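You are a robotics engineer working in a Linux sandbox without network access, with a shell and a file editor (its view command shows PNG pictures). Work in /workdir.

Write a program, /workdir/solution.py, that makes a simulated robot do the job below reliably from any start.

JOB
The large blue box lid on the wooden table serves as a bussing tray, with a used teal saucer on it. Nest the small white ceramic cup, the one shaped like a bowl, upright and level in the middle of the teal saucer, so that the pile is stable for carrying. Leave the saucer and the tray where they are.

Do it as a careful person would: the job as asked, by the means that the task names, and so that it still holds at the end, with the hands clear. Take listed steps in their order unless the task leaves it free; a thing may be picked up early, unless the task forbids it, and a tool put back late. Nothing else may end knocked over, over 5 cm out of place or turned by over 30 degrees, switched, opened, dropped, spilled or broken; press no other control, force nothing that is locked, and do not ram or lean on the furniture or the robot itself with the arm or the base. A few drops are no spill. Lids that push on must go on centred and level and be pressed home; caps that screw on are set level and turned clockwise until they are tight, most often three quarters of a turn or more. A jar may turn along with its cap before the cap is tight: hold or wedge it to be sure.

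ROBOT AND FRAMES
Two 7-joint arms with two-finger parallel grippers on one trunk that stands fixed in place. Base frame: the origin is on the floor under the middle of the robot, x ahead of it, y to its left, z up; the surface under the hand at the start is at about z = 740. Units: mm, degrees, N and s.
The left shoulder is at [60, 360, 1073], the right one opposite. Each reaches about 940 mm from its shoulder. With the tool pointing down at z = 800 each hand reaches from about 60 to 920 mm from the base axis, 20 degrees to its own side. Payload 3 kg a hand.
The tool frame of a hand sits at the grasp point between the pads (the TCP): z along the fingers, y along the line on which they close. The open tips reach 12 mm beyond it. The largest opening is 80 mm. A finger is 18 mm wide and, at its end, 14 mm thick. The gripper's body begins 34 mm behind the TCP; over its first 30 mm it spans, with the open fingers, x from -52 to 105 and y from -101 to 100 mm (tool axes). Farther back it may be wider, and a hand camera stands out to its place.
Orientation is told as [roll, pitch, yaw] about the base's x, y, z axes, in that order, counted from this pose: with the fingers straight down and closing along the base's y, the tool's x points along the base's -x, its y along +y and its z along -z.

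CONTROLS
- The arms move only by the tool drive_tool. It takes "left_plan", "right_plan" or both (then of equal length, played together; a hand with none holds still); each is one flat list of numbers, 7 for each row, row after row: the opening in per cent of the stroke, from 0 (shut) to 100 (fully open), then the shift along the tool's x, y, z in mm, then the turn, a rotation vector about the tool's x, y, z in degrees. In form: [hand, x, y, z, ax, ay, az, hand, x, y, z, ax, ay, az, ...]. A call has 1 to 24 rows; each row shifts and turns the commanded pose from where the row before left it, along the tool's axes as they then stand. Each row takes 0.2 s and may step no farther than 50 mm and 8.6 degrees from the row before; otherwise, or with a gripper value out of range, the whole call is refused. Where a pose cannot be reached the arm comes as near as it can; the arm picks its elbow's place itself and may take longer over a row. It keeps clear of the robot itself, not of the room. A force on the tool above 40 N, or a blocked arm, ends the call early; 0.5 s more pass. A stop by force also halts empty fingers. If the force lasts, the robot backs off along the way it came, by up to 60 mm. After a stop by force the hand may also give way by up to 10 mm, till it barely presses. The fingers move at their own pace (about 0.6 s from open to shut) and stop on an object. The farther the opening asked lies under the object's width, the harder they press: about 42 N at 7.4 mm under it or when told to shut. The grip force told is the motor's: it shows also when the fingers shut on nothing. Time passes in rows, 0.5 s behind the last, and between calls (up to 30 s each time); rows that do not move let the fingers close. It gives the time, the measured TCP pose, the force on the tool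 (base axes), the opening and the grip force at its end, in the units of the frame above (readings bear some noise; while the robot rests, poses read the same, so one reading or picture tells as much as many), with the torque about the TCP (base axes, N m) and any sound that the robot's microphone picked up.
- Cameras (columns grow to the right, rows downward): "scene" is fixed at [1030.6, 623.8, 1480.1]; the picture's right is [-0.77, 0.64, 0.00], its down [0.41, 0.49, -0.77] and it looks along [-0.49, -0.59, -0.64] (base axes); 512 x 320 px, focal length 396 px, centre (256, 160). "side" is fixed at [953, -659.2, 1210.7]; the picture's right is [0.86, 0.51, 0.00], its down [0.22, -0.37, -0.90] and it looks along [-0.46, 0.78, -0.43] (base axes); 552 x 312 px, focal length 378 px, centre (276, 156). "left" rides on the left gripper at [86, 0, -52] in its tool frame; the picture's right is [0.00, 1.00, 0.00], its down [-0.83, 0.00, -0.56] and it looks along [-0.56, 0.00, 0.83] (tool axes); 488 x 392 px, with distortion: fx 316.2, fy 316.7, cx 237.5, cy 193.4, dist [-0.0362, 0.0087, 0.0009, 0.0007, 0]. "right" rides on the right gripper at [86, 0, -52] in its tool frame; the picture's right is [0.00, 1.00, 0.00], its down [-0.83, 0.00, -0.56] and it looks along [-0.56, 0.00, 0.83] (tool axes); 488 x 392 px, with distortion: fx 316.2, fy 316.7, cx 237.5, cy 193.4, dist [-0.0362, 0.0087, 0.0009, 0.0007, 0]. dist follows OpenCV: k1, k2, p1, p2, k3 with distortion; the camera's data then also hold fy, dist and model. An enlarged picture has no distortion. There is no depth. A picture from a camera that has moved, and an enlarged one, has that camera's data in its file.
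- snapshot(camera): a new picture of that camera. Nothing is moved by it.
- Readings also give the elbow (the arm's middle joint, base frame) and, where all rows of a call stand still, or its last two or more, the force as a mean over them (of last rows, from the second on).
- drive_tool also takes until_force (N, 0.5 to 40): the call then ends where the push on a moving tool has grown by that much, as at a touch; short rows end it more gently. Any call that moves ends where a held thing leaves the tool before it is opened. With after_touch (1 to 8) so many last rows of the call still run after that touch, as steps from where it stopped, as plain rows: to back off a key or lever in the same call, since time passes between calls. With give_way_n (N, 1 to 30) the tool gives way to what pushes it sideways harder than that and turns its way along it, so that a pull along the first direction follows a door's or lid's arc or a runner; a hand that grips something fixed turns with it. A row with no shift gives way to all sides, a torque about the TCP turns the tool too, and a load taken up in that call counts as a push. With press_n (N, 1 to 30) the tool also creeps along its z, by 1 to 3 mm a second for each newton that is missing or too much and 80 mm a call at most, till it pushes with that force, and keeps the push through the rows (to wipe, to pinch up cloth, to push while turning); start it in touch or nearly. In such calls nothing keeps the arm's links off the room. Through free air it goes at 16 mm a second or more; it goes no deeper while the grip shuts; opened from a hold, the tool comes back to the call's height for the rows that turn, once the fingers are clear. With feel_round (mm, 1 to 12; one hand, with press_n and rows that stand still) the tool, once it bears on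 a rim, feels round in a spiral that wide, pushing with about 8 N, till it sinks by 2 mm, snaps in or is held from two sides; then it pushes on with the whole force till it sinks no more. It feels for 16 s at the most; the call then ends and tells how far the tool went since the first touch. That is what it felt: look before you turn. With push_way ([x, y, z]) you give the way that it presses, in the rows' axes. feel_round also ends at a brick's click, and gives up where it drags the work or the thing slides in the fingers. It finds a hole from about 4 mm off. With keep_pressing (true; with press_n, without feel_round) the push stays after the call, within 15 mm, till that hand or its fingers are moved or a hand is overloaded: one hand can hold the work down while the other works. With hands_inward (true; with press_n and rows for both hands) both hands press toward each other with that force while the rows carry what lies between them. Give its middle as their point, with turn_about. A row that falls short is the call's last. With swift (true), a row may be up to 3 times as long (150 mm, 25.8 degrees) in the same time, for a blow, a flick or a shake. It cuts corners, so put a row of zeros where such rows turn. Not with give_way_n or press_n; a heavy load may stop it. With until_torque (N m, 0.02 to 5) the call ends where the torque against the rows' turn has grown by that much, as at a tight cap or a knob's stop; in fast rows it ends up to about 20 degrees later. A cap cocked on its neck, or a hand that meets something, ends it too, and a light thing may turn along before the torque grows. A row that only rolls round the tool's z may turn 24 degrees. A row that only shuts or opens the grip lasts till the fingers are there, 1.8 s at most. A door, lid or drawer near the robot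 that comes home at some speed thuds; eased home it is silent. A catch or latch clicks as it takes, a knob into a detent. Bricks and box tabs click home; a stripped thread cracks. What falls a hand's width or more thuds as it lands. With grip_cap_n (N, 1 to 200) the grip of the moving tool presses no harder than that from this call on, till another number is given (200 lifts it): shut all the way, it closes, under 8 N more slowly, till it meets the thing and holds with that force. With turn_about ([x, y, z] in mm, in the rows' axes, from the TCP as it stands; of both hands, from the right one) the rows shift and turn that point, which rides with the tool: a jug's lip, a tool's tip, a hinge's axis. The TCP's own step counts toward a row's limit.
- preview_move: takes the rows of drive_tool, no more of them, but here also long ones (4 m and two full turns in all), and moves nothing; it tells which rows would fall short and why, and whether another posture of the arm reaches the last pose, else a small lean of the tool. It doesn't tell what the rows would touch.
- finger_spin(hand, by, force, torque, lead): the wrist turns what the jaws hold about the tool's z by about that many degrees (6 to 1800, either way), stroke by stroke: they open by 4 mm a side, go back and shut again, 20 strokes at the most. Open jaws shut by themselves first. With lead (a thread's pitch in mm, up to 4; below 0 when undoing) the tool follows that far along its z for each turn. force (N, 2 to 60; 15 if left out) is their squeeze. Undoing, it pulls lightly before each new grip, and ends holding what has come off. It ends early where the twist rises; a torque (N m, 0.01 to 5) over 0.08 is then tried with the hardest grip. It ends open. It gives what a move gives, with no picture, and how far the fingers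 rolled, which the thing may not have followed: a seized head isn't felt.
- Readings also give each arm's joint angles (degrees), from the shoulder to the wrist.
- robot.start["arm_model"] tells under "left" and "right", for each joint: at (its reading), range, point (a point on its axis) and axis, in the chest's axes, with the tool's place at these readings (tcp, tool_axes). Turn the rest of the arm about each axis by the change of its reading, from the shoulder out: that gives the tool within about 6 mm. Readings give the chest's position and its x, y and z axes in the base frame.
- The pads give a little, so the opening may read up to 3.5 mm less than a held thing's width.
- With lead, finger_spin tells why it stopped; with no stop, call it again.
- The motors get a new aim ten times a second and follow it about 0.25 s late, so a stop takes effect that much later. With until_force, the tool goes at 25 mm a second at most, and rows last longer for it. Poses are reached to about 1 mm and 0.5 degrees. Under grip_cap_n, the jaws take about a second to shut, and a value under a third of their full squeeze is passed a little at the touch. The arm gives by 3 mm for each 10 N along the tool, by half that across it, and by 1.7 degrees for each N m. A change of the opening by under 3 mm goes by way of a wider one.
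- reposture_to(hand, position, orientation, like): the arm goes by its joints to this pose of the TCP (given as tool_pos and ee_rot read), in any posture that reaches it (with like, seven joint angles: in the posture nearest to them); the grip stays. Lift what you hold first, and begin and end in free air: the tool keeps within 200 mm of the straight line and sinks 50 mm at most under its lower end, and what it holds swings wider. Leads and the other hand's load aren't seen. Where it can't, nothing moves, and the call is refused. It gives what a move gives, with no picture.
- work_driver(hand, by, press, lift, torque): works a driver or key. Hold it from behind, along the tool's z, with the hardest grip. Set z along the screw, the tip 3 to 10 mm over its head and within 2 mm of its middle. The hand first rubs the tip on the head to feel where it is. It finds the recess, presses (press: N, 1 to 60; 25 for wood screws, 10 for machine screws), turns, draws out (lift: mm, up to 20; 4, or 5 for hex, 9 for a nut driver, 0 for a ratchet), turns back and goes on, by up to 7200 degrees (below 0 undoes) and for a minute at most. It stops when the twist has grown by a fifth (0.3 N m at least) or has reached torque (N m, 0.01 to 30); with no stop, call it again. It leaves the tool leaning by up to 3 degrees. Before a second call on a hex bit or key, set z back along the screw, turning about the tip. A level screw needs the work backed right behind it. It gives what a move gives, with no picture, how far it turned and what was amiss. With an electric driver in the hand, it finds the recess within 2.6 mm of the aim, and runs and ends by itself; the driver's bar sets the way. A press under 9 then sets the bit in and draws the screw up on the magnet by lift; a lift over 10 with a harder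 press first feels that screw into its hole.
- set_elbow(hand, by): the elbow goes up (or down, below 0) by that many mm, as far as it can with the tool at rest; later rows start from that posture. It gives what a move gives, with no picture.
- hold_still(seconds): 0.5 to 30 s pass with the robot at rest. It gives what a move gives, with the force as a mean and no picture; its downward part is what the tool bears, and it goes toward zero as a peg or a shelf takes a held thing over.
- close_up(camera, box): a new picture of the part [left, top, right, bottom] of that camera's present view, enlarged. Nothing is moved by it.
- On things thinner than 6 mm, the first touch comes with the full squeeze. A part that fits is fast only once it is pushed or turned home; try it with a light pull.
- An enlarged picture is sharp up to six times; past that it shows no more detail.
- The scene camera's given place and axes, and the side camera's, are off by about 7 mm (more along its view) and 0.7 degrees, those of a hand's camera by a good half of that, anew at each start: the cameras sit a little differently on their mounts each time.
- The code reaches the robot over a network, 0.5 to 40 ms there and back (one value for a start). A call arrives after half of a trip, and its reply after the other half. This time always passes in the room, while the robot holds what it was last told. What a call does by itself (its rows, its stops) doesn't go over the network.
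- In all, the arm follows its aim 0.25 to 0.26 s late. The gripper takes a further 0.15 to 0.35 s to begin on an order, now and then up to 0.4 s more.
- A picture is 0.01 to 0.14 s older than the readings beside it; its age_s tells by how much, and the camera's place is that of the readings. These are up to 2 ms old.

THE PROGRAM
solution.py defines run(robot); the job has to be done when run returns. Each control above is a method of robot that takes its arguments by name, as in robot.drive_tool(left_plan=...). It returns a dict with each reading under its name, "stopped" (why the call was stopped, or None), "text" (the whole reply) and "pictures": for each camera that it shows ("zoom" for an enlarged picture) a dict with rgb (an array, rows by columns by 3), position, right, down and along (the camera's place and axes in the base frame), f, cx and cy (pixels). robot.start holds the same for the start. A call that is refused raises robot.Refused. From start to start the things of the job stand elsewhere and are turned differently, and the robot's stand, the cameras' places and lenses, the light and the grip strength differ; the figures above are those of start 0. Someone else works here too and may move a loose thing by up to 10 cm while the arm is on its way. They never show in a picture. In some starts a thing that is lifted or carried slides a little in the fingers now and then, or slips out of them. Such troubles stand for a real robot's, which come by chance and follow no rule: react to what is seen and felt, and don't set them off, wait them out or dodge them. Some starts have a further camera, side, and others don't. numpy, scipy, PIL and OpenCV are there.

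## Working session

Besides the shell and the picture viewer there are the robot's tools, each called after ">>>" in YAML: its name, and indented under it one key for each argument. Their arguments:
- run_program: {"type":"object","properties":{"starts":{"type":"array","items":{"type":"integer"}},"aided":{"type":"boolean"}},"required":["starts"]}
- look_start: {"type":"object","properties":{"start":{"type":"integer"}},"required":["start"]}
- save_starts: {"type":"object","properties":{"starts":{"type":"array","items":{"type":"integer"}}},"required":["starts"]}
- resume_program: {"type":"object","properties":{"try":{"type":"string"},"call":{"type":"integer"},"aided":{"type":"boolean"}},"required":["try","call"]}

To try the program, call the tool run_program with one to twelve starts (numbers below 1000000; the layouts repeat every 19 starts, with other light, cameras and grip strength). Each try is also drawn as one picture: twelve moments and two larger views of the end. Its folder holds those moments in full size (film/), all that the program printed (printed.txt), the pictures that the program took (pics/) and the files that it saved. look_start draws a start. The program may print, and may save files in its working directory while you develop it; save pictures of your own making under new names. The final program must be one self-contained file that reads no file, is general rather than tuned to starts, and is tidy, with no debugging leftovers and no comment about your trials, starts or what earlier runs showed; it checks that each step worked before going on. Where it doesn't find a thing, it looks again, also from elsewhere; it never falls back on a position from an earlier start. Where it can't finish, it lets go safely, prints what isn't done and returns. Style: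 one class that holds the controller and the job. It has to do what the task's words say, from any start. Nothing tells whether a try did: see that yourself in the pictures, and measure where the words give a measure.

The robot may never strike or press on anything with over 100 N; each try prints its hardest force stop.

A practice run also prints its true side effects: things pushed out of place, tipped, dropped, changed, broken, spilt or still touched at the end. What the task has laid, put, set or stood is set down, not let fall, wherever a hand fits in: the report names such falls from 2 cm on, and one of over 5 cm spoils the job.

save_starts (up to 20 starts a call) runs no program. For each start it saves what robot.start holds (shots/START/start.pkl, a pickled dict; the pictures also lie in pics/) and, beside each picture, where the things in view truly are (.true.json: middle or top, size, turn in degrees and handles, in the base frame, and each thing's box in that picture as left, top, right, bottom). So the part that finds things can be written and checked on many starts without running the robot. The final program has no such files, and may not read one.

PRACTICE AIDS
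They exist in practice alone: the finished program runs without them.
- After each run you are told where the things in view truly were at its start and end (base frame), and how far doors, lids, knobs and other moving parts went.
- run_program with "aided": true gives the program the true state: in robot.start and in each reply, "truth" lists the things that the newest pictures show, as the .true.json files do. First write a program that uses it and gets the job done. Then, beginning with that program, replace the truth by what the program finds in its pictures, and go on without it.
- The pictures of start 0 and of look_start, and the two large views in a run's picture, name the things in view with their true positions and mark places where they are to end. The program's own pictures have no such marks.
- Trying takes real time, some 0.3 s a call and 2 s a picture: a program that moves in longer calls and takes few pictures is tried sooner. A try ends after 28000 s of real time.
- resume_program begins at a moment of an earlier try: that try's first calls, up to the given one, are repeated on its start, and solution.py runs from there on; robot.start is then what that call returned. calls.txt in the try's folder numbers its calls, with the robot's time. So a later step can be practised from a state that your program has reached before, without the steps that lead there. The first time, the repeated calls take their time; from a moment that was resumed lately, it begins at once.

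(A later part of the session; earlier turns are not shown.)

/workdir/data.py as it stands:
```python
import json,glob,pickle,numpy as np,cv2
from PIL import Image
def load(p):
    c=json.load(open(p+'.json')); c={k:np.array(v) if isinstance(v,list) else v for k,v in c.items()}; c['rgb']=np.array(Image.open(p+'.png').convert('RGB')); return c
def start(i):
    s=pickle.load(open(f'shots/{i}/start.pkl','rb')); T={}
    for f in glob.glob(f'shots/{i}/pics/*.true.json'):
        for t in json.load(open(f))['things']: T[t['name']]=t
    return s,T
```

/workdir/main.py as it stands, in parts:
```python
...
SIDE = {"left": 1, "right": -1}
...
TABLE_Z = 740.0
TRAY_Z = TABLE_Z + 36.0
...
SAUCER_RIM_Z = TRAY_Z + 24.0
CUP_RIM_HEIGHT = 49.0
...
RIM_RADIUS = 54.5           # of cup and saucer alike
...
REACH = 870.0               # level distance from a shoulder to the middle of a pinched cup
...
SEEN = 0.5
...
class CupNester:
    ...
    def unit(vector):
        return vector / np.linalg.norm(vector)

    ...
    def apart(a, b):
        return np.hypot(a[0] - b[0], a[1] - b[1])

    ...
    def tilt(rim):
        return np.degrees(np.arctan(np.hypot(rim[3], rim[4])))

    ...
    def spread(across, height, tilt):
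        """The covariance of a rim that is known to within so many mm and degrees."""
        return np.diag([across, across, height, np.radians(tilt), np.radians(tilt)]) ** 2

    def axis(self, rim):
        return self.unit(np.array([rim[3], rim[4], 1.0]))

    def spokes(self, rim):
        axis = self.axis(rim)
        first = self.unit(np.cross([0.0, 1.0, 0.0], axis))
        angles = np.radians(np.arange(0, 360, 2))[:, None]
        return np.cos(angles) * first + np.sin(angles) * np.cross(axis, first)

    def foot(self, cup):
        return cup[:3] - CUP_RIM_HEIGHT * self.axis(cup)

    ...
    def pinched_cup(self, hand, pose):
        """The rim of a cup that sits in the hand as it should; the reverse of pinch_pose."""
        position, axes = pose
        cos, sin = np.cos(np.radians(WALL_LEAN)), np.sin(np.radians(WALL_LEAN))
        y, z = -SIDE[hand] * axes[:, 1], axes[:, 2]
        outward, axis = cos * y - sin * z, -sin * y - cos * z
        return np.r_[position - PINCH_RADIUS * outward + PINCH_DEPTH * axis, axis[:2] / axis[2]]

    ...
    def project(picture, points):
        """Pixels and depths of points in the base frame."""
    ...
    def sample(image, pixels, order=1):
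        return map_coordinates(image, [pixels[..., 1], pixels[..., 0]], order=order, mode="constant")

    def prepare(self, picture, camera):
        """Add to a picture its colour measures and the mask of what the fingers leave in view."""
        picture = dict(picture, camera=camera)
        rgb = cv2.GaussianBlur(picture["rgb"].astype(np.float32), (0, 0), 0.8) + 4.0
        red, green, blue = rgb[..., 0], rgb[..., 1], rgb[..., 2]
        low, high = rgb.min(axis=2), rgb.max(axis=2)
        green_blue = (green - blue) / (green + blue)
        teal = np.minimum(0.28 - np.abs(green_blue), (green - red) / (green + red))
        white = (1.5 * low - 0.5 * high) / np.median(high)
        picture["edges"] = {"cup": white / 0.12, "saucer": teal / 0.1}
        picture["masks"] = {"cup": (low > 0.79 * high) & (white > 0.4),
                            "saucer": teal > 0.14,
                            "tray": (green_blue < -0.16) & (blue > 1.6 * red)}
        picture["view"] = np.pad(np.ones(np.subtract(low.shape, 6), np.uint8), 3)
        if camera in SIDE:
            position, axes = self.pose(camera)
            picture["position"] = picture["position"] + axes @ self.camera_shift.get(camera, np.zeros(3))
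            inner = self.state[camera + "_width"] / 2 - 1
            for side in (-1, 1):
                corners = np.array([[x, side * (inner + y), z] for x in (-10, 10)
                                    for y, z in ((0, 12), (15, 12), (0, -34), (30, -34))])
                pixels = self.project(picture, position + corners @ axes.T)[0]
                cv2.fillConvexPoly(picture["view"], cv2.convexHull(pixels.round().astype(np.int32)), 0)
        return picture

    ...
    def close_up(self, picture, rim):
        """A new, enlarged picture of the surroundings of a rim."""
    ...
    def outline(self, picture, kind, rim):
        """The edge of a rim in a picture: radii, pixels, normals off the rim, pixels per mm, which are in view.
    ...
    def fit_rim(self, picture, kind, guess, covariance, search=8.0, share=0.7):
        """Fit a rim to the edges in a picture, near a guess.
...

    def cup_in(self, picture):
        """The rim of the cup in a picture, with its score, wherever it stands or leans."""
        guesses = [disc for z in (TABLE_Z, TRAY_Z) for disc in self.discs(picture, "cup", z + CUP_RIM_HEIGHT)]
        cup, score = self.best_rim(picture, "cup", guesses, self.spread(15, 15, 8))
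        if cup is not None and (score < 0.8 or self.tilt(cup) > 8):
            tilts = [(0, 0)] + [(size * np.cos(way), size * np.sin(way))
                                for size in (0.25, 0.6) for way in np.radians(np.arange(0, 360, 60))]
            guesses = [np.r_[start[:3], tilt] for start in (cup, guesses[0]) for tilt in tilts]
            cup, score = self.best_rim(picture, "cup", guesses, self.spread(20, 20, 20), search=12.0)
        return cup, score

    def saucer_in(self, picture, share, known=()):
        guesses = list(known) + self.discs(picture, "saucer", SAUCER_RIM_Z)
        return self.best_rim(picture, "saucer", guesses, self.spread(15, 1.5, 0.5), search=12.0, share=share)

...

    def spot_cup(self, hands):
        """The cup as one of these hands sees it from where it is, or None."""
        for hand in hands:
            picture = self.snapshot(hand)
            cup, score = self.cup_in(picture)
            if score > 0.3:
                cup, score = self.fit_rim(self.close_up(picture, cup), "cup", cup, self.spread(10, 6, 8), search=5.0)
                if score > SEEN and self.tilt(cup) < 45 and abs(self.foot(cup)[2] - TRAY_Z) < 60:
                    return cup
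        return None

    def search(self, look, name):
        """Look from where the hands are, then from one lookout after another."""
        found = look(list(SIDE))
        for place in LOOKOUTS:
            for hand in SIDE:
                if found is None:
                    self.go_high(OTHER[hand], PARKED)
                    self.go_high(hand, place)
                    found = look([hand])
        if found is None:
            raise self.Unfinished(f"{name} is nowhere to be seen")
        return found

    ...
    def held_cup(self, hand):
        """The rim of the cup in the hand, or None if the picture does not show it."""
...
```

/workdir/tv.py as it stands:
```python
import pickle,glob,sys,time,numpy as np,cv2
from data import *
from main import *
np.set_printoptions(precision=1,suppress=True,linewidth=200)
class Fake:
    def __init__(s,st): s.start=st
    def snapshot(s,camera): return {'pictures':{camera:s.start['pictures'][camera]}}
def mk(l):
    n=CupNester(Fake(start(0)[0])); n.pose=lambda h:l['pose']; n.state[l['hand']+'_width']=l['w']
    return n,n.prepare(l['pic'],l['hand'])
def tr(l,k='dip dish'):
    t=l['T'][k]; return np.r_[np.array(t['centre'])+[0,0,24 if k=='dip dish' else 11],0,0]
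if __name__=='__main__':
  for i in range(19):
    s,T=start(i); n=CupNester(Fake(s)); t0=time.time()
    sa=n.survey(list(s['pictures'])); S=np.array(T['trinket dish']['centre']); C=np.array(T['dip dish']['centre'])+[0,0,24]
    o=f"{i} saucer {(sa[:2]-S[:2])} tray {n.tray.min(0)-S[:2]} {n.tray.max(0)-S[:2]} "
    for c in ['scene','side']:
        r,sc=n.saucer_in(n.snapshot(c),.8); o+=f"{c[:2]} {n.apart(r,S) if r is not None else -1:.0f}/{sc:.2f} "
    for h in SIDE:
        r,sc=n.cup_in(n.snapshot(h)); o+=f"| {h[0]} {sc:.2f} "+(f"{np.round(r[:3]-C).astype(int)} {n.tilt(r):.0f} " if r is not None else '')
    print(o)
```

View /tmp/a.png

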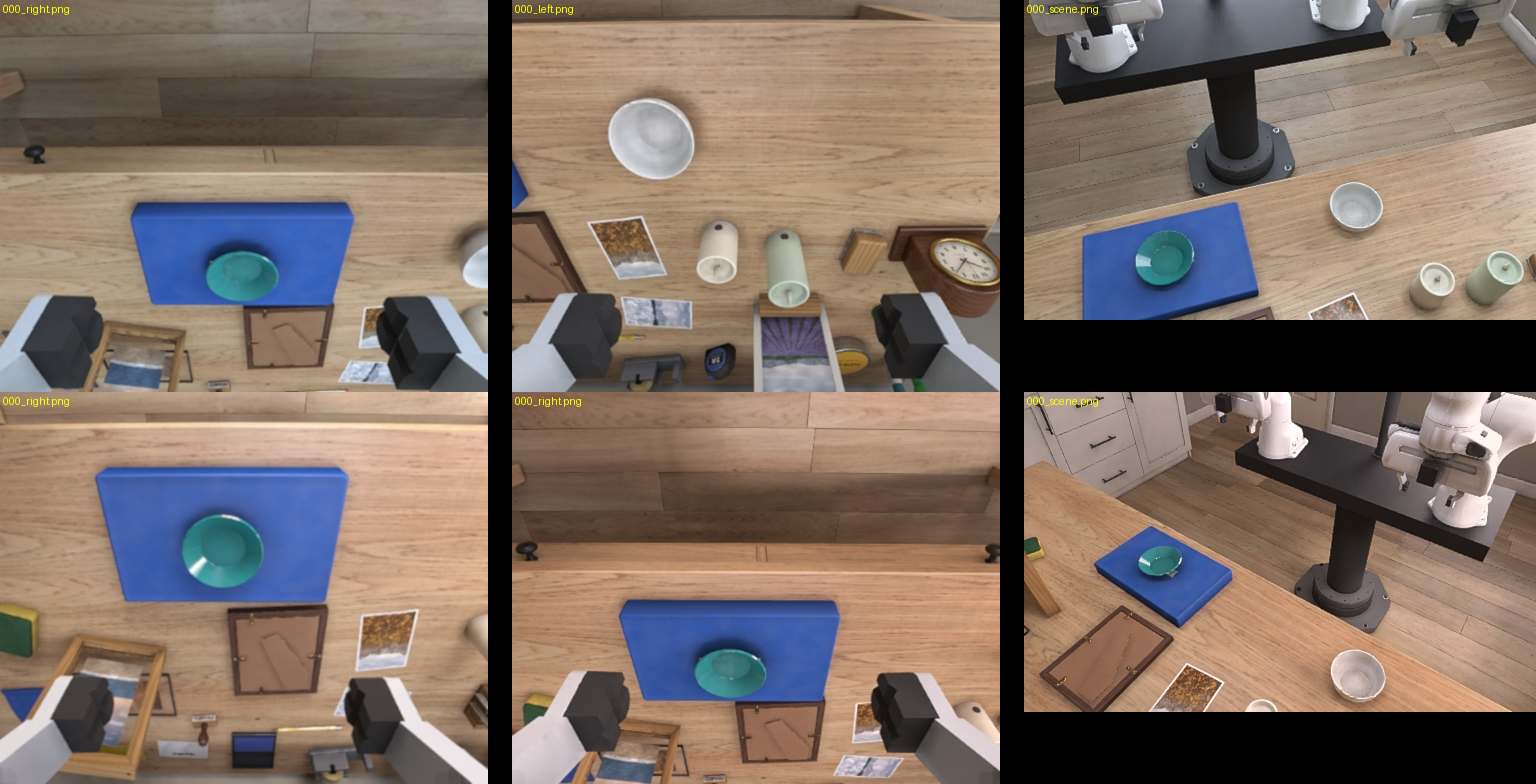

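```bash
cd /workdir && python - <<'EOF'
import re
s=open('main.py').read()
old=s[s.index("    def cup_in(self, picture):"):s.index("    def saucer_in(self")]
new='''    def could_be_cup(self, picture, rim):
        """Whether a rim is white all over its inside and lies where a cup within reach can have its rim."""
        points = rim[:3] + RIM_RADIUS * np.vstack([part * self.spokes(rim) for part in (0.25, 0.5, 0.7, 0.85)])
        pixels = self.project(picture, points)[0]
        seen = self.sample(picture["view"], pixels, 0) > 0
        white = self.sample(picture["masks"]["cup"].astype(np.uint8), pixels, 0)[seen]
        return (seen.mean() > 0.3 and white.mean() > 0.75 and self.tilt(rim) < 45
                and TABLE_Z - 22 < self.foot(rim)[2] < SAUCER_RIM_Z + 22
                and min(self.apart(self.shoulder[hand], rim) for hand in SIDE) < REACH + 100)

    def cup_in(self, picture):
        """The rim of the cup in a picture, with its score, wherever it stands or leans."""
        def best(guesses, covariance, search):
            fits = [self.fit_rim(picture, "cup", guess, covariance, search) for guess in guesses]
            fits = [(rim, score - self.tilt(rim) / 200) for rim, score in fits if self.could_be_cup(picture, rim)]
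            return max(fits, key=lambda fit: fit[1], default=(None, 0.0))

        discs = [disc for z in (TABLE_Z, TRAY_Z) for disc in self.discs(picture, "cup", z + CUP_RIM_HEIGHT)
                 if self.could_be_cup(picture, disc)]
        cup, score = best(discs, self.spread(15, 15, 8), 8.0)
        if discs and score < 0.75:
            tilts = [(0, 0)] + [(size * np.cos(way), size * np.sin(way))
                                for size in (0.25, 0.6) for way in np.radians(np.arange(0, 360, 60))]
            starts = [discs[0]] + ([] if cup is None else [cup])
            leaning = best([np.r_[start[:3], tilt] for start in starts for tilt in tilts], self.spread(20, 20, 20), 12.0)
            if leaning[1] > score:
                cup, score = leaning
        return cup, score

'''
s=s.replace(old,new)
open('main.py','w').write(s)
EOF
time python tv.py
```

```text
0 saucer [-0.9 -1.5] tray [ -96. -156.] [ 96. 153.] sc 20/0.96 si 5/0.86 | l 0.99 [4 2 1] 1 | r 0.36 [ 326 -269   -8] 29 
1 saucer [-8.4 -7. ] tray [-105.2 -164. ] [ 97.5 161. ] sc 5/0.98 si 7/0.98 | l 0.98 [ 6  3 -7] 0 | r 0.00 
2 saucer [-0.2  0.9] tray [ -96. -153.] [ 96. 153.] sc 18/0.99 si 4/0.85 | l 0.80 [ 1  3 -2] 0 | r 0.00 
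3 saucer [-4.6 -1.9] tray [-104.7 -159.2] [100.3 156.2] sc 22/0.90 si 6/0.88 | l 0.87 [-3 -2  4] 1 | r 0.00 
4 saucer [-3.   0.6] tray [-100. -155.] [ 95. 157.] sc 6/1.00 si 6/0.86 | l 0.96 [-2  0  9] 1 | r 0.34 [ 297 -625   41] 7 
5 saucer [-6.1  2.4] tray [-101. -156.] [103. 162.] sc 4/0.98 si 6/0.91 | l 0.73 [-5  1  7] 1 | r 0.00 
6 saucer [-6.6  0. ] tray [-101. -154.] [ 97. 155.] sc 8/0.97 si 13/0.76 | l 0.96 [-4  0  7] 1 | r 0.00 
7 saucer [-6.6  3.4] tray [ -99. -157.] [105. 164.] sc 9/0.97 si 10/0.90 | l 0.99 [-4  2  7] 1 | r 0.72 [ 285 -595    7] 26 
8 saucer [ 0.7 -3.6] tray [ -97. -159.] [ 98. 153.] sc 19/0.92 si 21/0.73 | l 1.00 [ 0 -5  4] 1 | r 0.00 
9 saucer [-7.9 -1. ] tray [-104. -159.] [103. 162.] sc 12/0.99 si 2/0.91 | l 0.85 [-8  5  7] 1 | r 0.00 
10 saucer [-3.4  1.5] tray [ -99. -154.] [ 93. 164.] sc 9/0.87 si 7/0.91 | l 0.99 [-6  3  0] 1 | r 0.00 
11 saucer [-3.3 -0.7] tray [-100. -162.] [104. 159.] sc 3/0.94 si 7/0.93 | l 0.96 [5 2 2] 1 | r 0.32 [328  79   6] 9 
12 saucer [-2.  1.] tray [-100. -155.] [ 98. 157.] sc 15/0.96 si 29/0.96 | l 0.92 [-4 -2  4] 1 | r 0.14 [-124 -431   46] 11 
13 saucer [-2.7 -5.4] tray [-104. -162.] [ 97. 162.] sc 10/0.99 si 16/0.89 | l 0.81 [-2 -1  0] 1 | r 0.00 
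14 saucer [-4.  -5.5] tray [-100. -159.] [101. 159.] sc 24/0.94 si 31/0.92 | l 0.98 [-3  3  8] 1 | r 0.27 [ 330 -618   47] 20 
15 saucer [-2.5  5.4] tray [-100. -151.] [101. 164.] sc 12/0.99 si 6/0.96 | l 1.00 [-7  2  9] 0 | r 0.18 [308 -54   6] 33 
16 saucer [-0.1 -0.4] tray [ -98. -160.] [103. 158.] sc 4/0.95 si 4/0.90 | l 0.97 [-8 -2  6] 1 | r 0.67 [5 7 1] 1 
17 saucer [-9.4 -0.2] tray [-104. -156.] [ 94. 156.] sc 18/0.95 si 14/0.84 | l 0.87 [-8  0  4] 1 | r 0.00 
18 saucer [-3.7  1.6] tray [-102.7 -161.5] [103.6 160.5] sc 13/0.97 si 2/0.91 | l 0.92 [-2  5  5] 1 | r 0.47 [ 210 -315   62] 9 
real	1m4.743s
user	0m58.585s
sys	0m5.225s
```

```bash
cd /workdir && cat > t2.py <<'EOF'
from tv import *
import sys
for st in [1,2,6,8,11,13]:
    L=pickle.load(open(f'runs/006_start{st}/log.pkl','rb'))
    print('--- start',st)
    for l in L:
        if l['tag'] in ('park','view','after','lost','down','open'):
            n,p=mk(l); t0=time.time()
            r,sc=n.cup_in(p)
            T=l['T'].get('dip dish')
            if T is None: print(l['tag'],l['hand'],'no cup in view; score %.2f'%sc); continue
            C=tr(l)
            print(f"{l['tag']:6s} {l['hand']:5s} sc {sc:.2f}",(f"{r[:3]-C[:3]} tilt {n.tilt(r):.1f}" if r is not None else None),'true',C[:3],T.get('tilt'),f"{time.time()-t0:.1f}s")
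EOF
python t2.py
```

```text
--- start 1
park   left  sc 0.91 [ 4.9  4.5 -6.3] tilt 0.5 true [760. 120. 789.] 0 0.6s
park   right sc 0.17 [ 178.8 -734.3   32.8] tilt 19.4 true [760. 120. 789.] 0 1.1s
view   right sc 0.99 [ 6.3 -1.7  2.2] tilt 1.2 true [760. 120. 789.] 0 0.5s
open   right sc 0.09 [-27.9  35.9  -6.6] tilt 12.5 true [799.  53. 789.] 0 1.6s
lost   right sc 0.68 [ 6.1 -1.4  0.3] tilt 2.7 true [799.  53. 789.] 0 2.1s
view   right sc 0.99 [ 5.6 -2.4  2. ] tilt 1.3 true [799.  53. 789.] 0 0.6s
open   right sc 0.32 [ -0.5  13.  -21.8] tilt 15.5 true [799.  53. 789.] 0 1.7s
down   right sc 0.40 [  7.4  -5.  -28.5] tilt 3.0 true [ 749. -200.  831.] 2 2.1s
after  right sc 0.99 [ 5.9 -2.7  2.8] tilt 0.8 true [ 750. -200.  830.] 0 0.5s
--- start 2
park   left  sc 0.73 [ 0.4  3.  -1.5] tilt 0.4 true [827. 325. 789.] 0 2.4s
park   right sc 0.43 [   24.6 -1038.6     9.2] tilt 25.7 true [827. 325. 789.] 0 1.9s
view   left  sc 1.00 [ 2.6 -1.7 -1.2] tilt 0.4 true [827. 325. 789.] 0 0.5s
open   left  sc 0.50 [ 2.8 -1.  -0.9] tilt 1.1 true [827. 325. 789.] 0 2.1s
down   left  sc 0.35 [ 2.1 -1.4 -0.6] tilt 0.9 true [748.  65. 789.] 1 2.0s
after  left  sc 1.00 [ 2.9 -2.3 -1.1] tilt 0.4 true [748.  65. 789.] 0 0.3s
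view   right sc 0.96 [-3.4  4.9 -4.4] tilt 0.6 true [748.  65. 789.] 0 0.7s
open   right sc 0.38 [-5.2  2.9 -3.8] tilt 2.2 true [748.  65. 789.] 0 2.0s
down   right sc 0.41 [ -3.    4.6 -38.8] tilt 3.4 true [ 751. -200.  831.] 2 1.9s
after  right sc 0.96 [-3.5  5.6 -4.5] tilt 1.0 true [ 751. -200.  830.] 0 0.5s
--- start 6
park   left  sc 0.79 [ 0.5 -1.9  5. ] tilt 0.7 true [844.  27. 789.] 0 0.6s
park   right sc 0.41 [-2.3 -1.   1. ] tilt 3.7 true [844.  27. 789.] 0 1.8s
view   left  sc 1.00 [-1.6  4.4  3.4] tilt 0.9 true [844.  27. 789.] 0 0.2s
open   left  sc 0.41 [-4.4 -3.1 -9.3] tilt 9.7 true [844.  27. 789.] 0 1.8s
down   left  sc 0.24 [-1.6  4.2  4.3] tilt 0.9 true [799.  15. 790.] 1 1.1s
after  left  sc 1.00 [-1.2  4.6  3.5] tilt 1.0 true [799.  14. 789.] 0 0.2s
view   right sc 0.95 [-0.7  1.3 -0.4] tilt 0.3 true [799.  14. 789.] 0 0.3s
open   right sc 0.52 [-0.3  0.9 -0.6] tilt 0.7 true [799.  14. 789.] 0 1.5s
down   right sc 0.27 [ -3.6   6.3 -40.5] tilt 8.5 true [ 802. -250.  831.] 1 1.8s
after  right sc 0.94 [-1.2  0.5  0. ] tilt 0.3 true [ 801. -250.  830.] 0 0.4s
--- start 8
park   left  sc 0.72 [-4.5 -0.1  9.1] tilt 1.1 true [738.  61. 789.] 0 1.8s
park   right sc 0.41 [217.6 -57.2  37.5] tilt 9.6 true [738.  61. 789.] 0 2.3s
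view   right sc 0.99 [-0.3  4.1 -4. ] tilt 0.4 true [738.  61. 789.] 0 0.6s
open   right sc 0.00 None true [733. 130. 789.] 0 0.2s
lost   right sc 0.94 [-0.8  3.6 -3.4] tilt 0.4 true [733. 130. 789.] 0 0.6s
view   right sc 1.00 [-0.6  3.8 -4.1] tilt 0.5 true [733. 130. 789.] 0 0.6s
open   right sc 0.46 [-1.3  2.4 -4.1] tilt 1.7 true [733. 130. 789.] 0 1.7s
down   right sc 0.35 [  0.7   0.5 -47.9] tilt 12.7 true [ 700. -198.  832.] 0 2.3s
after  right sc 0.99 [-0.5  4.2 -3.4] tilt 0.4 true [ 700. -200.  830.] 0 0.5s
--- start 11
park   left  sc 1.00 [ 6.1  3.7 -0.5] tilt 0.4 true [596. 262. 789.] 0 0.7s
park   right sc 0.35 [ 197.6 -980.1   -3.4] tilt 3.4 true [596. 262. 789.] 0 1.9s
view   right sc 0.88 [ 4.1 -4.7 10.8] tilt 1.3 true [596. 262. 789.] 0 0.4s
open   right sc 0.29 [ -7.7   9.4 -14.6] tilt 15.6 true [596. 262. 789.] 0 1.5s
down   right sc 0.37 [ -6.1  60.6 -62.9] tilt 39.2 true [ 700. -199.  831.] 1 1.9s
after  right sc 0.99 [ 4.  -4.8 11. ] tilt 1.1 true [ 700. -199.  830.] 0 0.5s
--- start 13
park   left  sc 0.84 [-1.  -0.6 -2.5] tilt 0.4 true [850. 343. 789.] 0 1.7s
park   right sc 0.00 None true [850. 343. 789.] 0 0.2s
view   left  sc 0.99 [ 1.1  0.9 -1.9] tilt 1.2 true [850. 343. 789.] 0 0.5s
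open   left  sc 0.00 None true [903. 411. 789.] 0 0.2s
lost   left  sc 0.64 [ 4.4 -1.  -5. ] tilt 2.6 true [903. 411. 789.] 0 1.6s
view   left  sc 0.99 [ 1.4  0.6 -2.1] tilt 1.3 true [903. 411. 789.] 0 0.4s
open   left  sc 0.59 [ 0.6  1.7 -1.3] tilt 1.1 true [903. 411. 789.] 0 1.9s
down   left  sc 0.44 [ 0.3  1.6 -1.1] tilt 1.2 true [799.  63. 789.] 1 2.1s
after  left  sc 0.99 [ 0.9  1.3 -2.1] tilt 1.2 true [799.  63. 789.] 0 0.3s
view   left  sc 1.00 [ 1.1  1.3 -1.2] tilt 0.8 true [799.  63. 789.] 0 0.3s
open   left  sc 0.58 [ 1.5  2.3 -1.2] tilt 0.8 true [799.  63. 789.] 0 1.4s
down   left  sc 0.39 [ 1.7  1.7 -1.9] tilt 1.5 true [798.  64. 790.] 1 1.7s
after  left  sc 1.00 [ 1.3  1.2 -1.6] tilt 0.9 true [799.  64. 789.] 0 0.3s
view   left  sc 1.00 [ 1.3  1.3 -1.4] tilt 1.0 true [799.  64. 789.] 0 0.3s
open   left  sc 0.47 [ 1.6  2.5 -1. ] tilt 1.0 true [799.  64. 789.] 0 1.4s
down   left  sc 0.64 [ 2.2  2.1 -1.3] tilt 0.5 true [801.  65. 790.] 1 1.5s
after  left  sc 0.99 [ 1.9  0.6 -1.6] tilt 1.0 true [801.  65. 789.] 0 0.3s
view   left  sc 1.00 [ 1.7  0.2 -1.7] tilt 1.0 true [801.  65. 789.] 0 0.2s
open   left  sc 0.53 [ 2.1  1.4 -1.1] tilt 0.9 true [801.  65. 789.] 0 1.5s
down   left  sc 0.36 [ 1.4  3.1 -0.1] tilt 1.1 true [799.  66. 789.] 1 1.3s
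after  left  sc 1.00 [ 1.2  0.9 -1.5] tilt 0.9 true [800.  66. 789.] 0 0.3s
view   left  sc 1.00 [ 1.2  0.8 -1.4] tilt 0.9 true [800.  66. 789.] 0 0.2s
open   left  sc 0.51 [ 1.6  2.1 -1.2] tilt 1.0 true [800.  66. 789.] 0 1.5s
down   left  sc 0.34 [ 1.4  2.  -1.2] tilt 1.8 true [801.  65. 790.] 1 1.7s
after  left  sc 1.00 [ 1.   1.  -1.7] tilt 1.0 true [802.  65. 789.] 0 0.2s
```

```bash
cd /workdir && cat > ov.py <<'EOF'
from tv import *
from PIL import Image
def overlay(n,p,rims,S=2,kind='cup'):
    im=p['rgb'].copy(); im[p['view']==0]=im[p['view']==0]//2+np.array([60,0,0],np.uint8)
    im=cv2.resize(im,None,fx=S,fy=S,interpolation=cv2.INTER_CUBIC)
    for r in rims:
        if r is None: continue
        _,px,_,_,seen=n.outline(p,kind,r)
        for u,s in list(zip((px+.5)*S,seen))[::2]: cv2.circle(im,(int(u[0]),int(u[1])),1,(255,0,0) if s else (255,255,0),-1)
    return im
if __name__=='__main__':
  ims=[]
  for i in (7,18):
    s,T=start(i); n=CupNester(Fake(s)); p=n.snapshot('right'); ims.append(overlay(n,p,[n.cup_in(p)[0]]))
  Image.fromarray(np.hstack(ims)).save('/tmp/a.png')
EOF
python ov.py
```

```text
(no output)
```

View /tmp/a.png

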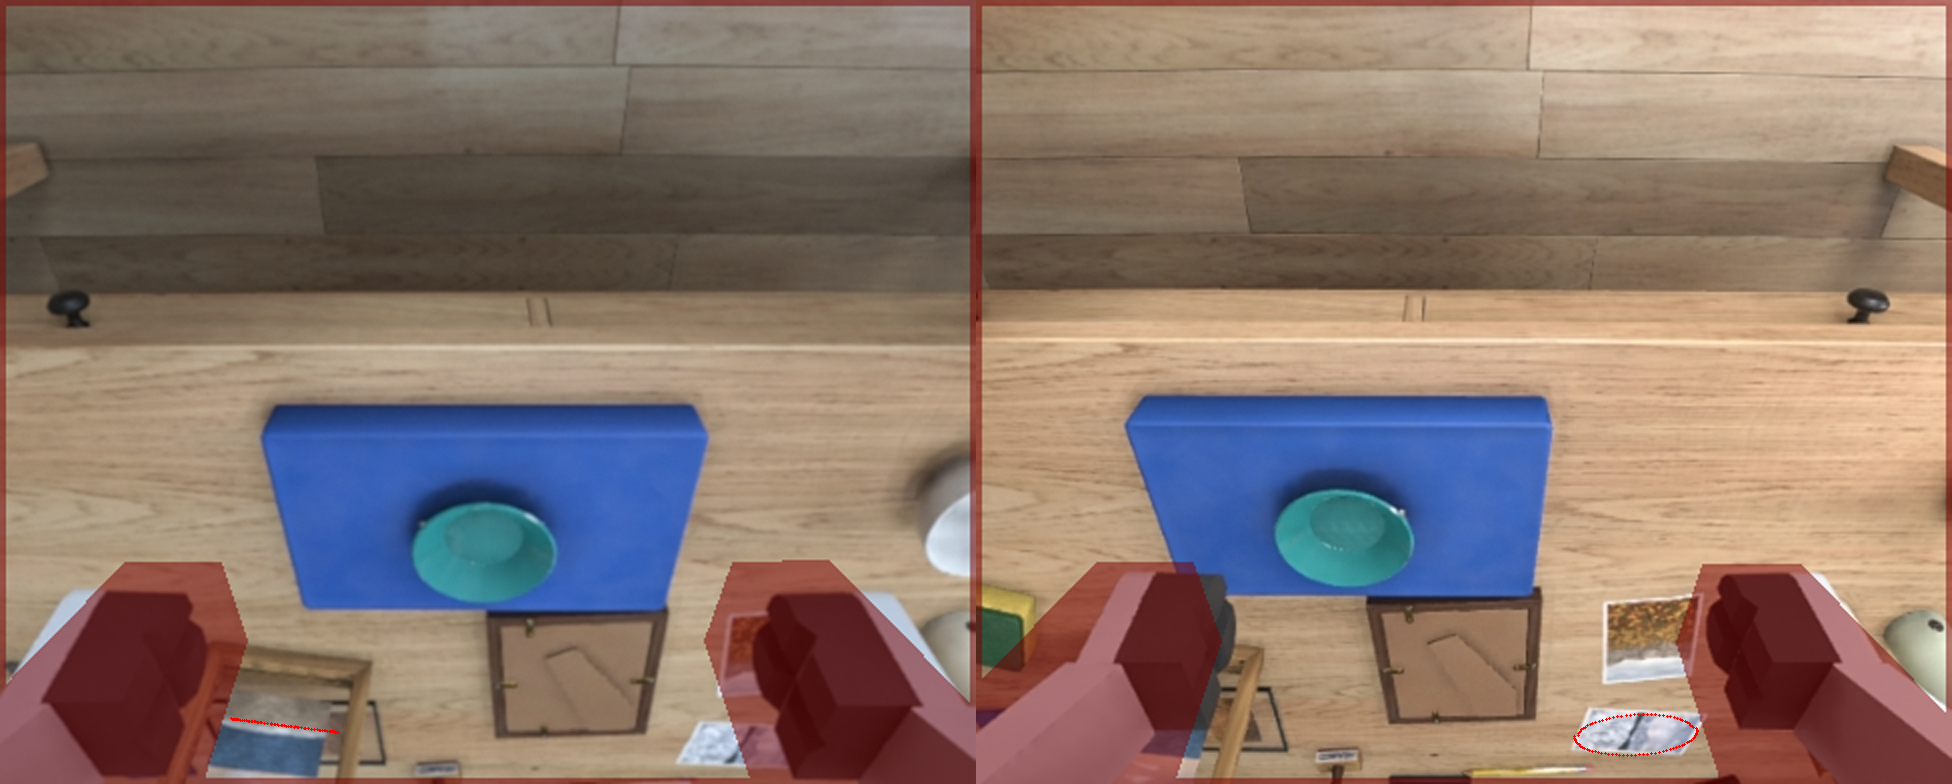

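```bash
cd /workdir && python - <<'EOF'
s=open('main.py').read()
def rep(a,b):
    global s
    assert s.count(a)==1,(s.count(a),a)
    s=s.replace(a,b)
rep('''        return (seen.mean() > 0.3 and white.mean() > 0.75 and self.tilt(rim) < 45
''','''        facing = self.unit(picture["position"] - rim[:3]) @ self.axis(rim)
        return (seen.mean() > 0.3 and white.mean() > 0.75 and self.tilt(rim) < 45 and facing > 0.55
''')
rep('''            inner = self.state[camera + "_width"] / 2 - 1
            for side in (-1, 1):
                corners = np.array([[x, side * (inner + y), z] for x in (-10, 10)
                                    for y, z in ((0, 12), (15, 12), (0, -34), (30, -34))])
''','''            inner = self.state[camera + "_width"] / 2
            margin = 1.5 if camera in self.camera_shift else 6.0
            for side in (-1, 1):
                corners = np.array([[x, side * (inner + y), z] for x in (-9 - margin, 9 + margin)
                                    for y, z in ((-margin, 12), (17 + margin, 12), (-margin, -34), (34 + margin, -34))])
''')
old=s[s.index("    def spot_cup(self"):s.index("    def search(self")]
rep(old,'''    def spot_cup(self, hands):
        """The cup as one of these hands sees it from where it is, or None."""
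        pictures = [self.snapshot(hand) for hand in hands]
        fits = [(*self.cup_in(picture), picture) for picture in pictures]
        for cup, score, picture in sorted(fits, key=lambda fit: -fit[1]):
            if score > SEEN / 2:
                enlarged = self.close_up(picture, cup)
                cup, score = self.fit_rim(enlarged, "cup", cup, self.spread(10, 6, 8), search=5.0)
                if score > SEEN and self.could_be_cup(enlarged, cup):
                    return cup
        return None

''')
open('main.py','w').write(s)
EOF
cat > t3.py <<'EOF'
from tv import *
import sys
for st in [1,2,6,8,11,13]:
    L=pickle.load(open(f'runs/006_start{st}/log.pkl','rb'))
    print('--- start',st)
    for l in L:
        if l['tag'] in ('lifted','carry1','carry3','carry5','down'):
            n,p=mk(l); n.snapshot=lambda h:p; t0=time.time()
            T=l['T'].get('dip dish')
            if T is None: print(l['tag'],'none'); continue
            C=tr(l); proper=n.pinched_cup(l['hand'],l['pose'])
            r=n.held_cup(l['hand'])
            print(f"{l['tag']:6s} {l['hand']:5s} w {l['w']:.1f}",(f"seen-proper {r[:3]-proper[:3]} tilt {n.tilt(r-proper):.1f}" if r is not None else None),'true-proper',C[:3]-proper[:3],T.get('tilt'),f"{time.time()-t0:.1f}s")
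EOF
python t3.py
```

```text
--- start 1
lifted right w 0.0 None true-proper [ 38.  -67.1 -24.5] 0 1.8s
lifted right w 8.8 seen-proper [ 1.6 -0.7 -6. ] tilt 16.8 true-proper [0.6 1.4 3.2] 0 1.8s
carry1 right w 8.8 seen-proper [ 1.8 -0.8 -5.6] tilt 16.2 true-proper [0.  1.3 3.9] 0 1.9s
carry3 right w 8.7 None true-proper [0.  1.  3.1] 0 1.9s
carry5 right w 8.7 None true-proper [1.1 1.6 3.5] 0 1.8s
down   right w 8.3 None true-proper [0.6 0.8 4.4] 2 1.5s
--- start 2
lifted left  w 2.7 seen-proper [-0.1  0.6  0.8] tilt 0.4 true-proper [-1.2  0.2  1.1] 1 0.1s
carry1 left  w 2.7 seen-proper [-0.   0.6  0.8] tilt 0.5 true-proper [-0.5  0.7  0.8] 1 0.1s
down   left  w 2.7 seen-proper [-0.1  0.4  0.7] tilt 0.5 true-proper [-0.4  0.9  0.4] 1 0.1s
lifted right w 3.5 seen-proper [-3.7  7.9 -7.9] tilt 1.2 true-proper [-1.3  1.3 -1.6] 1 1.7s
carry1 right w 3.5 seen-proper [-3.5  8.2 -8.1] tilt 1.3 true-proper [-1.3  1.9 -2.1] 1 1.6s
carry3 right w 2.6 seen-proper [-3.5  8.2 -8.5] tilt 1.5 true-proper [-1.2  1.5 -3. ] 2 1.7s
carry5 right w 2.6 seen-proper [ 0.7 -2.7  2.1] tilt 8.0 true-proper [-0.5  1.2 -2.5] 2 1.9s
down   right w 2.6 seen-proper [-3.5  8.  -7.9] tilt 1.3 true-proper [-0.3  1.  -2.5] 2 1.8s
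--- start 6
lifted left  w 2.9 seen-proper [-0.9 -0.2  3.4] tilt 0.9 true-proper [-1.2 -1.   1.1] 1 0.1s
carry1 left  w 2.9 seen-proper [-0.7 -0.1  3.1] tilt 1.0 true-proper [-1.3 -0.9  0.9] 1 0.0s
down   left  w 2.9 seen-proper [-0.8 -0.3  3.4] tilt 1.1 true-proper [-1.8 -0.4  1.4] 1 0.0s
lifted right w 2.4 seen-proper [ 0.1  0.4 -2.1] tilt 0.9 true-proper [ 0.  -2.2 -1.1] 0 0.1s
carry1 right w 2.4 seen-proper [ 0.1  0.6 -2.1] tilt 0.9 true-proper [ 0.1 -2.  -0.6] 1 0.1s
carry3 right w 2.4 seen-proper [ 0.1  0.5 -1.9] tilt 0.8 true-proper [-0.  -1.8 -0.8] 0 1.9s
carry5 right w 2.4 seen-proper [  1.    5.7 -15.9] tilt 21.0 true-proper [ 0.3 -1.3 -0.2] 0 1.7s
down   right w 2.4 None true-proper [ 0.4 -1.9 -0.4] 1 1.5s
--- start 8
lifted right w 0.0 None true-proper [ -4.6  68.3 -24.5] 0 1.5s
lifted right w 4.5 seen-proper [-0.4  1.4 -3.1] tilt 0.1 true-proper [-0.2 -0.5  0.2] 0 0.1s
carry1 right w 4.5 seen-proper [-2.4  1.   6.2] tilt 13.5 true-proper [-1.  -0.9 -0. ] 0 1.8s
carry3 right w 4.5 seen-proper [-2.4  0.8  6.8] tilt 13.5 true-proper [-0.5 -0.4 -0.4] 0 1.7s
carry5 right w 4.5 None true-proper [-0.2 -1.  -0.1] 0 1.6s
down   right w 4.5 None true-proper [-0.8  0.1 -0.3] 0 1.8s
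--- start 11
lifted right w 3.8 seen-proper [-1.3 -0.6  7. ] tilt 0.7 true-proper [-1.7  0.7 -0.2] 1 1.7s
carry1 right w 3.8 None true-proper [-1.9  0.9 -0.3] 1 1.7s
carry3 right w 3.8 None true-proper [-1.8  0.8  0.1] 1 1.6s
carry5 right w 3.8 None true-proper [-2.2  0.5 -0.6] 1 1.7s
down   right w 3.8 None true-proper [-1.6  1.   0.6] 1 1.6s
--- start 13
lifted left  w 0.0 seen-proper [-0.1  1.9  1.2] tilt 14.8 true-proper [ 53.1  69.  -24. ] 0 1.7s
lifted left  w 3.7 seen-proper [ 0.6 -0.4 -3. ] tilt 1.0 true-proper [-0.4 -0.9 -1.1] 1 0.1s
carry1 left  w 3.7 seen-proper [ 0.6 -0.4 -2.4] tilt 1.0 true-proper [ 0.1 -2.3 -1. ] 1 0.1s
down   left  w 3.7 seen-proper [ 0.6 -0.1 -2.8] tilt 0.8 true-proper [ 0.4 -1.7 -1.8] 1 0.1s
lifted left  w 2.8 seen-proper [ 0.4 -0.3 -2.1] tilt 1.3 true-proper [-1.1 -1.3 -0.7] 1 0.1s
carry1 left  w 2.8 seen-proper [ 0.3 -0.4 -1.8] tilt 1.2 true-proper [-1.2 -1.1 -0.8] 1 0.0s
down   left  w 2.8 seen-proper [ 0.3 -0.4 -2. ] tilt 1.2 true-proper [-1.4 -1.7  0. ] 1 0.0s
lifted left  w 2.4 seen-proper [1.6 8.7 7.5] tilt 20.9 true-proper [  2.2   0.1 -13.2] 1 1.6s
carry1 left  w 2.4 seen-proper [1.9 9.1 7.2] tilt 20.8 true-proper [  2.2  -0.1 -13.5] 1 1.4s
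down   left  w 2.4 seen-proper [  3.9   2.1 -14.2] tilt 0.7 true-proper [  1.6   0.2 -12.7] 1 1.2s
lifted left  w 2.9 seen-proper [ 0.9  1.5 -0.4] tilt 0.9 true-proper [-0.9  0.6  1.3] 0 0.0s
carry1 left  w 2.9 seen-proper [ 0.8  1.5 -0.2] tilt 0.8 true-proper [-0.3  0.9  1.2] 1 0.1s
down   left  w 2.9 seen-proper [ 0.8  1.5 -0.4] tilt 0.8 true-proper [-1.1  0.7  1.1] 1 0.1s
lifted left  w 6.6 seen-proper [0.1 1.4 2.8] tilt 0.6 true-proper [ 0.2 -0.1  3.4] 1 0.1s
carry1 left  w 6.6 seen-proper [0.2 1.7 2.9] tilt 0.6 true-proper [ 0.4 -0.4  3.5] 1 0.0s
down   left  w 6.6 seen-proper [0.1 1.5 3. ] tilt 0.7 true-proper [ 0.6 -0.4  3.9] 1 0.1s
```

```bash
cd /workdir && cat > t4.py <<'EOF'
from ov import *
def logs(st):
    L=pickle.load(open(f'runs/006_start{st}/log.pkl','rb')); sh={}
    for l in L:
        if l['tag']=='view' and l['hand'] not in sh:
            n,p=mk(l); r,_=n.cup_in(p); sh[l['hand']]=l['pose'][1].T@(tr(l)[:3]-r[:3])
    return L,sh
def mk2(l,sh):
    n=CupNester(Fake(start(0)[0])); n.pose=lambda h:l['pose']; n.state[l['hand']+'_width']=l['w']; n.camera_shift=sh
    p=n.prepare(l['pic'],l['hand']); n.snapshot=lambda h:p
    return n,p
if __name__=='__main__':
  ims=[]
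  for st in [1,2,6,8,11,13]:
    L,sh=logs(st); print('---',st,sh)
    for l in L:
        if l['tag'] in ('lifted','carry1','carry3','carry5','down') and l['w']>1:
            n,p=mk2(l,sh); T=l['T'].get('dip dish')
            C=tr(l); proper=n.pinched_cup(l['hand'],l['pose'])
            r=n.held_cup(l['hand'])
            sc=n.fit_rim(p,'cup',r if r is not None else proper,n.spread(.3,.3,.2),search=2,share=.15)[1]
            print(f"{l['tag']:6s} {l['hand']:5s} w {l['w']:.1f} sc {sc:.2f}",(f"seen-proper {r[:3]-proper[:3]} tilt {n.tilt(r-proper):.1f}" if r is not None else None),'true-proper',C[:3]-proper[:3],T.get('tilt'))
            if l['hand']=='right' and l['tag'] in('lifted','carry5') : ims.append(overlay(n,p,[r if r is not None else proper],1))
  ims=ims[:12]+[np.zeros_like(ims[0])]*(12-len(ims))
  Image.fromarray(np.vstack([np.hstack(ims[k:k+4]) for k in (0,4,8)])).save('/tmp/a.png')
EOF
python t4.py
```

```text
--- 1 {'right': array([-5. ,  4.6,  1.2])}
lifted right w 8.8 sc -0.41 None true-proper [0.6 1.4 3.2] 0
carry1 right w 8.8 sc 0.50 seen-proper [-1.5 -1.5  5.1] tilt 0.3 true-proper [0.  1.3 3.9] 0
carry3 right w 8.7 sc -0.37 None true-proper [0.  1.  3.1] 0
carry5 right w 8.7 sc 0.08 None true-proper [1.1 1.6 3.5] 0
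down   right w 8.3 sc -0.21 None true-proper [0.6 0.8 4.4] 2
--- 2 {'left': array([ 1.6, -2.4, -1.7]), 'right': array([ 5.9, -1.2, -4.3])}
lifted left  w 2.7 sc 1.00 seen-proper [-0.   0.5  0.4] tilt 0.6 true-proper [-1.2  0.2  1.1] 1
carry1 left  w 2.7 sc 1.00 seen-proper [-0.   0.3  0.3] tilt 0.5 true-proper [-0.5  0.7  0.8] 1
down   left  w 2.7 sc 1.00 seen-proper [-0.   0.1  0.3] tilt 0.7 true-proper [-0.4  0.9  0.4] 1
lifted right w 3.5 sc 0.76 seen-proper [-0.7  2.1 -2.9] tilt 1.0 true-proper [-1.3  1.3 -1.6] 1
carry1 right w 3.5 sc 0.78 seen-proper [-0.7  2.2 -3. ] tilt 1.0 true-proper [-1.3  1.9 -2.1] 1
carry3 right w 2.6 sc 0.64 seen-proper [-0.7  2.3 -3.4] tilt 1.2 true-proper [-1.2  1.5 -3. ] 2
carry5 right w 2.6 sc 0.00 None true-proper [-0.5  1.2 -2.5] 2
down   right w 2.6 sc -0.01 None true-proper [-0.3  1.  -2.5] 2
--- 6 {'left': array([-3.4,  2.4,  4. ]), 'right': array([ 1.5, -0.1, -0.4])}
lifted left  w 2.9 sc 1.00 seen-proper [-0.9 -1.1  1.9] tilt 0.9 true-proper [-1.2 -1.   1.1] 1
carry1 left  w 2.9 sc 1.00 seen-proper [-0.8 -1.1  1.5] tilt 0.9 true-proper [-1.3 -0.9  0.9] 1
down   left  w 2.9 sc 1.00 seen-proper [-0.9 -1.2  1.9] tilt 1.0 true-proper [-1.8 -0.4  1.4] 1
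lifted right w 2.4 sc 0.93 seen-proper [ 0.5 -0.4 -2. ] tilt 1.1 true-proper [ 0.  -2.2 -1.1] 0
carry1 right w 2.4 sc 0.92 seen-proper [ 0.5 -0.3 -2. ] tilt 1.1 true-proper [ 0.1 -2.  -0.6] 1
carry3 right w 2.4 sc 0.70 seen-proper [ 0.5 -0.5 -1.7] tilt 0.9 true-proper [-0.  -1.8 -0.8] 0
carry5 right w 2.4 sc 0.60 seen-proper [  1.4   4.5 -15.6] tilt 21.0 true-proper [ 0.3 -1.3 -0.2] 0
down   right w 2.4 sc 0.30 None true-proper [ 0.4 -1.9 -0.4] 1
--- 8 {'right': array([ 3.6,  1. , -4.3])}
lifted right w 4.5 sc 0.91 seen-proper [ 0.9 -9.2 21.3] tilt 20.4 true-proper [-0.2 -0.5  0.2] 0
carry1 right w 4.5 sc 0.90 seen-proper [ 0.8 -8.3 19.8] tilt 20.3 true-proper [-1.  -0.9 -0. ] 0
carry3 right w 4.5 sc 0.78 seen-proper [-1.6  3.6 -2.8] tilt 4.3 true-proper [-0.5 -0.4 -0.4] 0
carry5 right w 4.5 sc 0.52 seen-proper [  0.6   3.3 -10.7] tilt 21.5 true-proper [-0.2 -1.  -0.1] 0
down   right w 4.5 sc 0.02 None true-proper [-0.8  0.1 -0.3] 0
--- 11 {'right': array([-6.1,  1.4, 10.7])}
lifted right w 3.8 sc 0.67 seen-proper [-0.5  0.3  0.4] tilt 0.6 true-proper [-1.7  0.7 -0.2] 1
carry1 right w 3.8 sc 0.55 seen-proper [-0.6  0.3  0.8] tilt 0.6 true-proper [-1.9  0.9 -0.3] 1
carry3 right w 3.8 sc -0.62 None true-proper [-1.8  0.8  0.1] 1
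carry5 right w 3.8 sc -0.32 None true-proper [-2.2  0.5 -0.6] 1
down   right w 3.8 sc -0.63 None true-proper [-1.6  1.   0.6] 1
--- 13 {'left': array([-0.9, -0.6, -2.1])}
lifted left  w 3.7 sc 1.00 seen-proper [ 0.3 -1.6 -1.4] tilt 1.1 true-proper [-0.4 -0.9 -1.1] 1
carry1 left  w 3.7 sc 1.00 seen-proper [ 0.2 -1.5 -0.9] tilt 1.1 true-proper [ 0.1 -2.3 -1. ] 1
down   left  w 3.7 sc 1.00 seen-proper [ 0.2 -1.2 -1.1] tilt 1.1 true-proper [ 0.4 -1.7 -1.8] 1
lifted left  w 2.8 sc 1.00 seen-proper [-0.4 -1.2 -0.4] tilt 1.4 true-proper [-1.1 -1.3 -0.7] 1
carry1 left  w 2.8 sc 1.00 seen-proper [-0.5 -1.3 -0.2] tilt 1.4 true-proper [-1.2 -1.1 -0.8] 1
down   left  w 2.8 sc 1.00 seen-proper [-0.5 -1.3 -0.4] tilt 1.3 true-proper [-1.4 -1.7  0. ] 1
lifted left  w 2.4 sc 1.00 seen-proper [0.7 7.8 8.9] tilt 20.9 true-proper [  2.2   0.1 -13.2] 1
carry1 left  w 2.4 sc 1.00 seen-proper [1.  8.3 8.6] tilt 20.8 true-proper [  2.2  -0.1 -13.5] 1
down   left  w 2.4 sc 1.00 seen-proper [0.8 7.8 8.6] tilt 20.9 true-proper [  1.6   0.2 -12.7] 1
lifted left  w 2.9 sc 1.00 seen-proper [0.  0.6 1.3] tilt 1.1 true-proper [-0.9  0.6  1.3] 0
carry1 left  w 2.9 sc 1.00 seen-proper [0.1 0.8 1.5] tilt 1.1 true-proper [-0.3  0.9  1.2] 1
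down   left  w 2.9 sc 1.00 seen-proper [0.  0.6 1.3] tilt 1.0 true-proper [-1.1  0.7  1.1] 1
lifted left  w 6.6 sc 1.00 seen-proper [0.1 0.5 4.3] tilt 1.2 true-proper [ 0.2 -0.1  3.4] 1
carry1 left  w 6.6 sc 0.95 seen-proper [-0.1  1.   4.5] tilt 0.9 true-proper [ 0.4 -0.4  3.5] 1
down   left  w 6.6 sc 0.97 seen-proper [-0.2  0.6  4.5] tilt 1.2 true-proper [ 0.6 -0.4  3.9] 1
```

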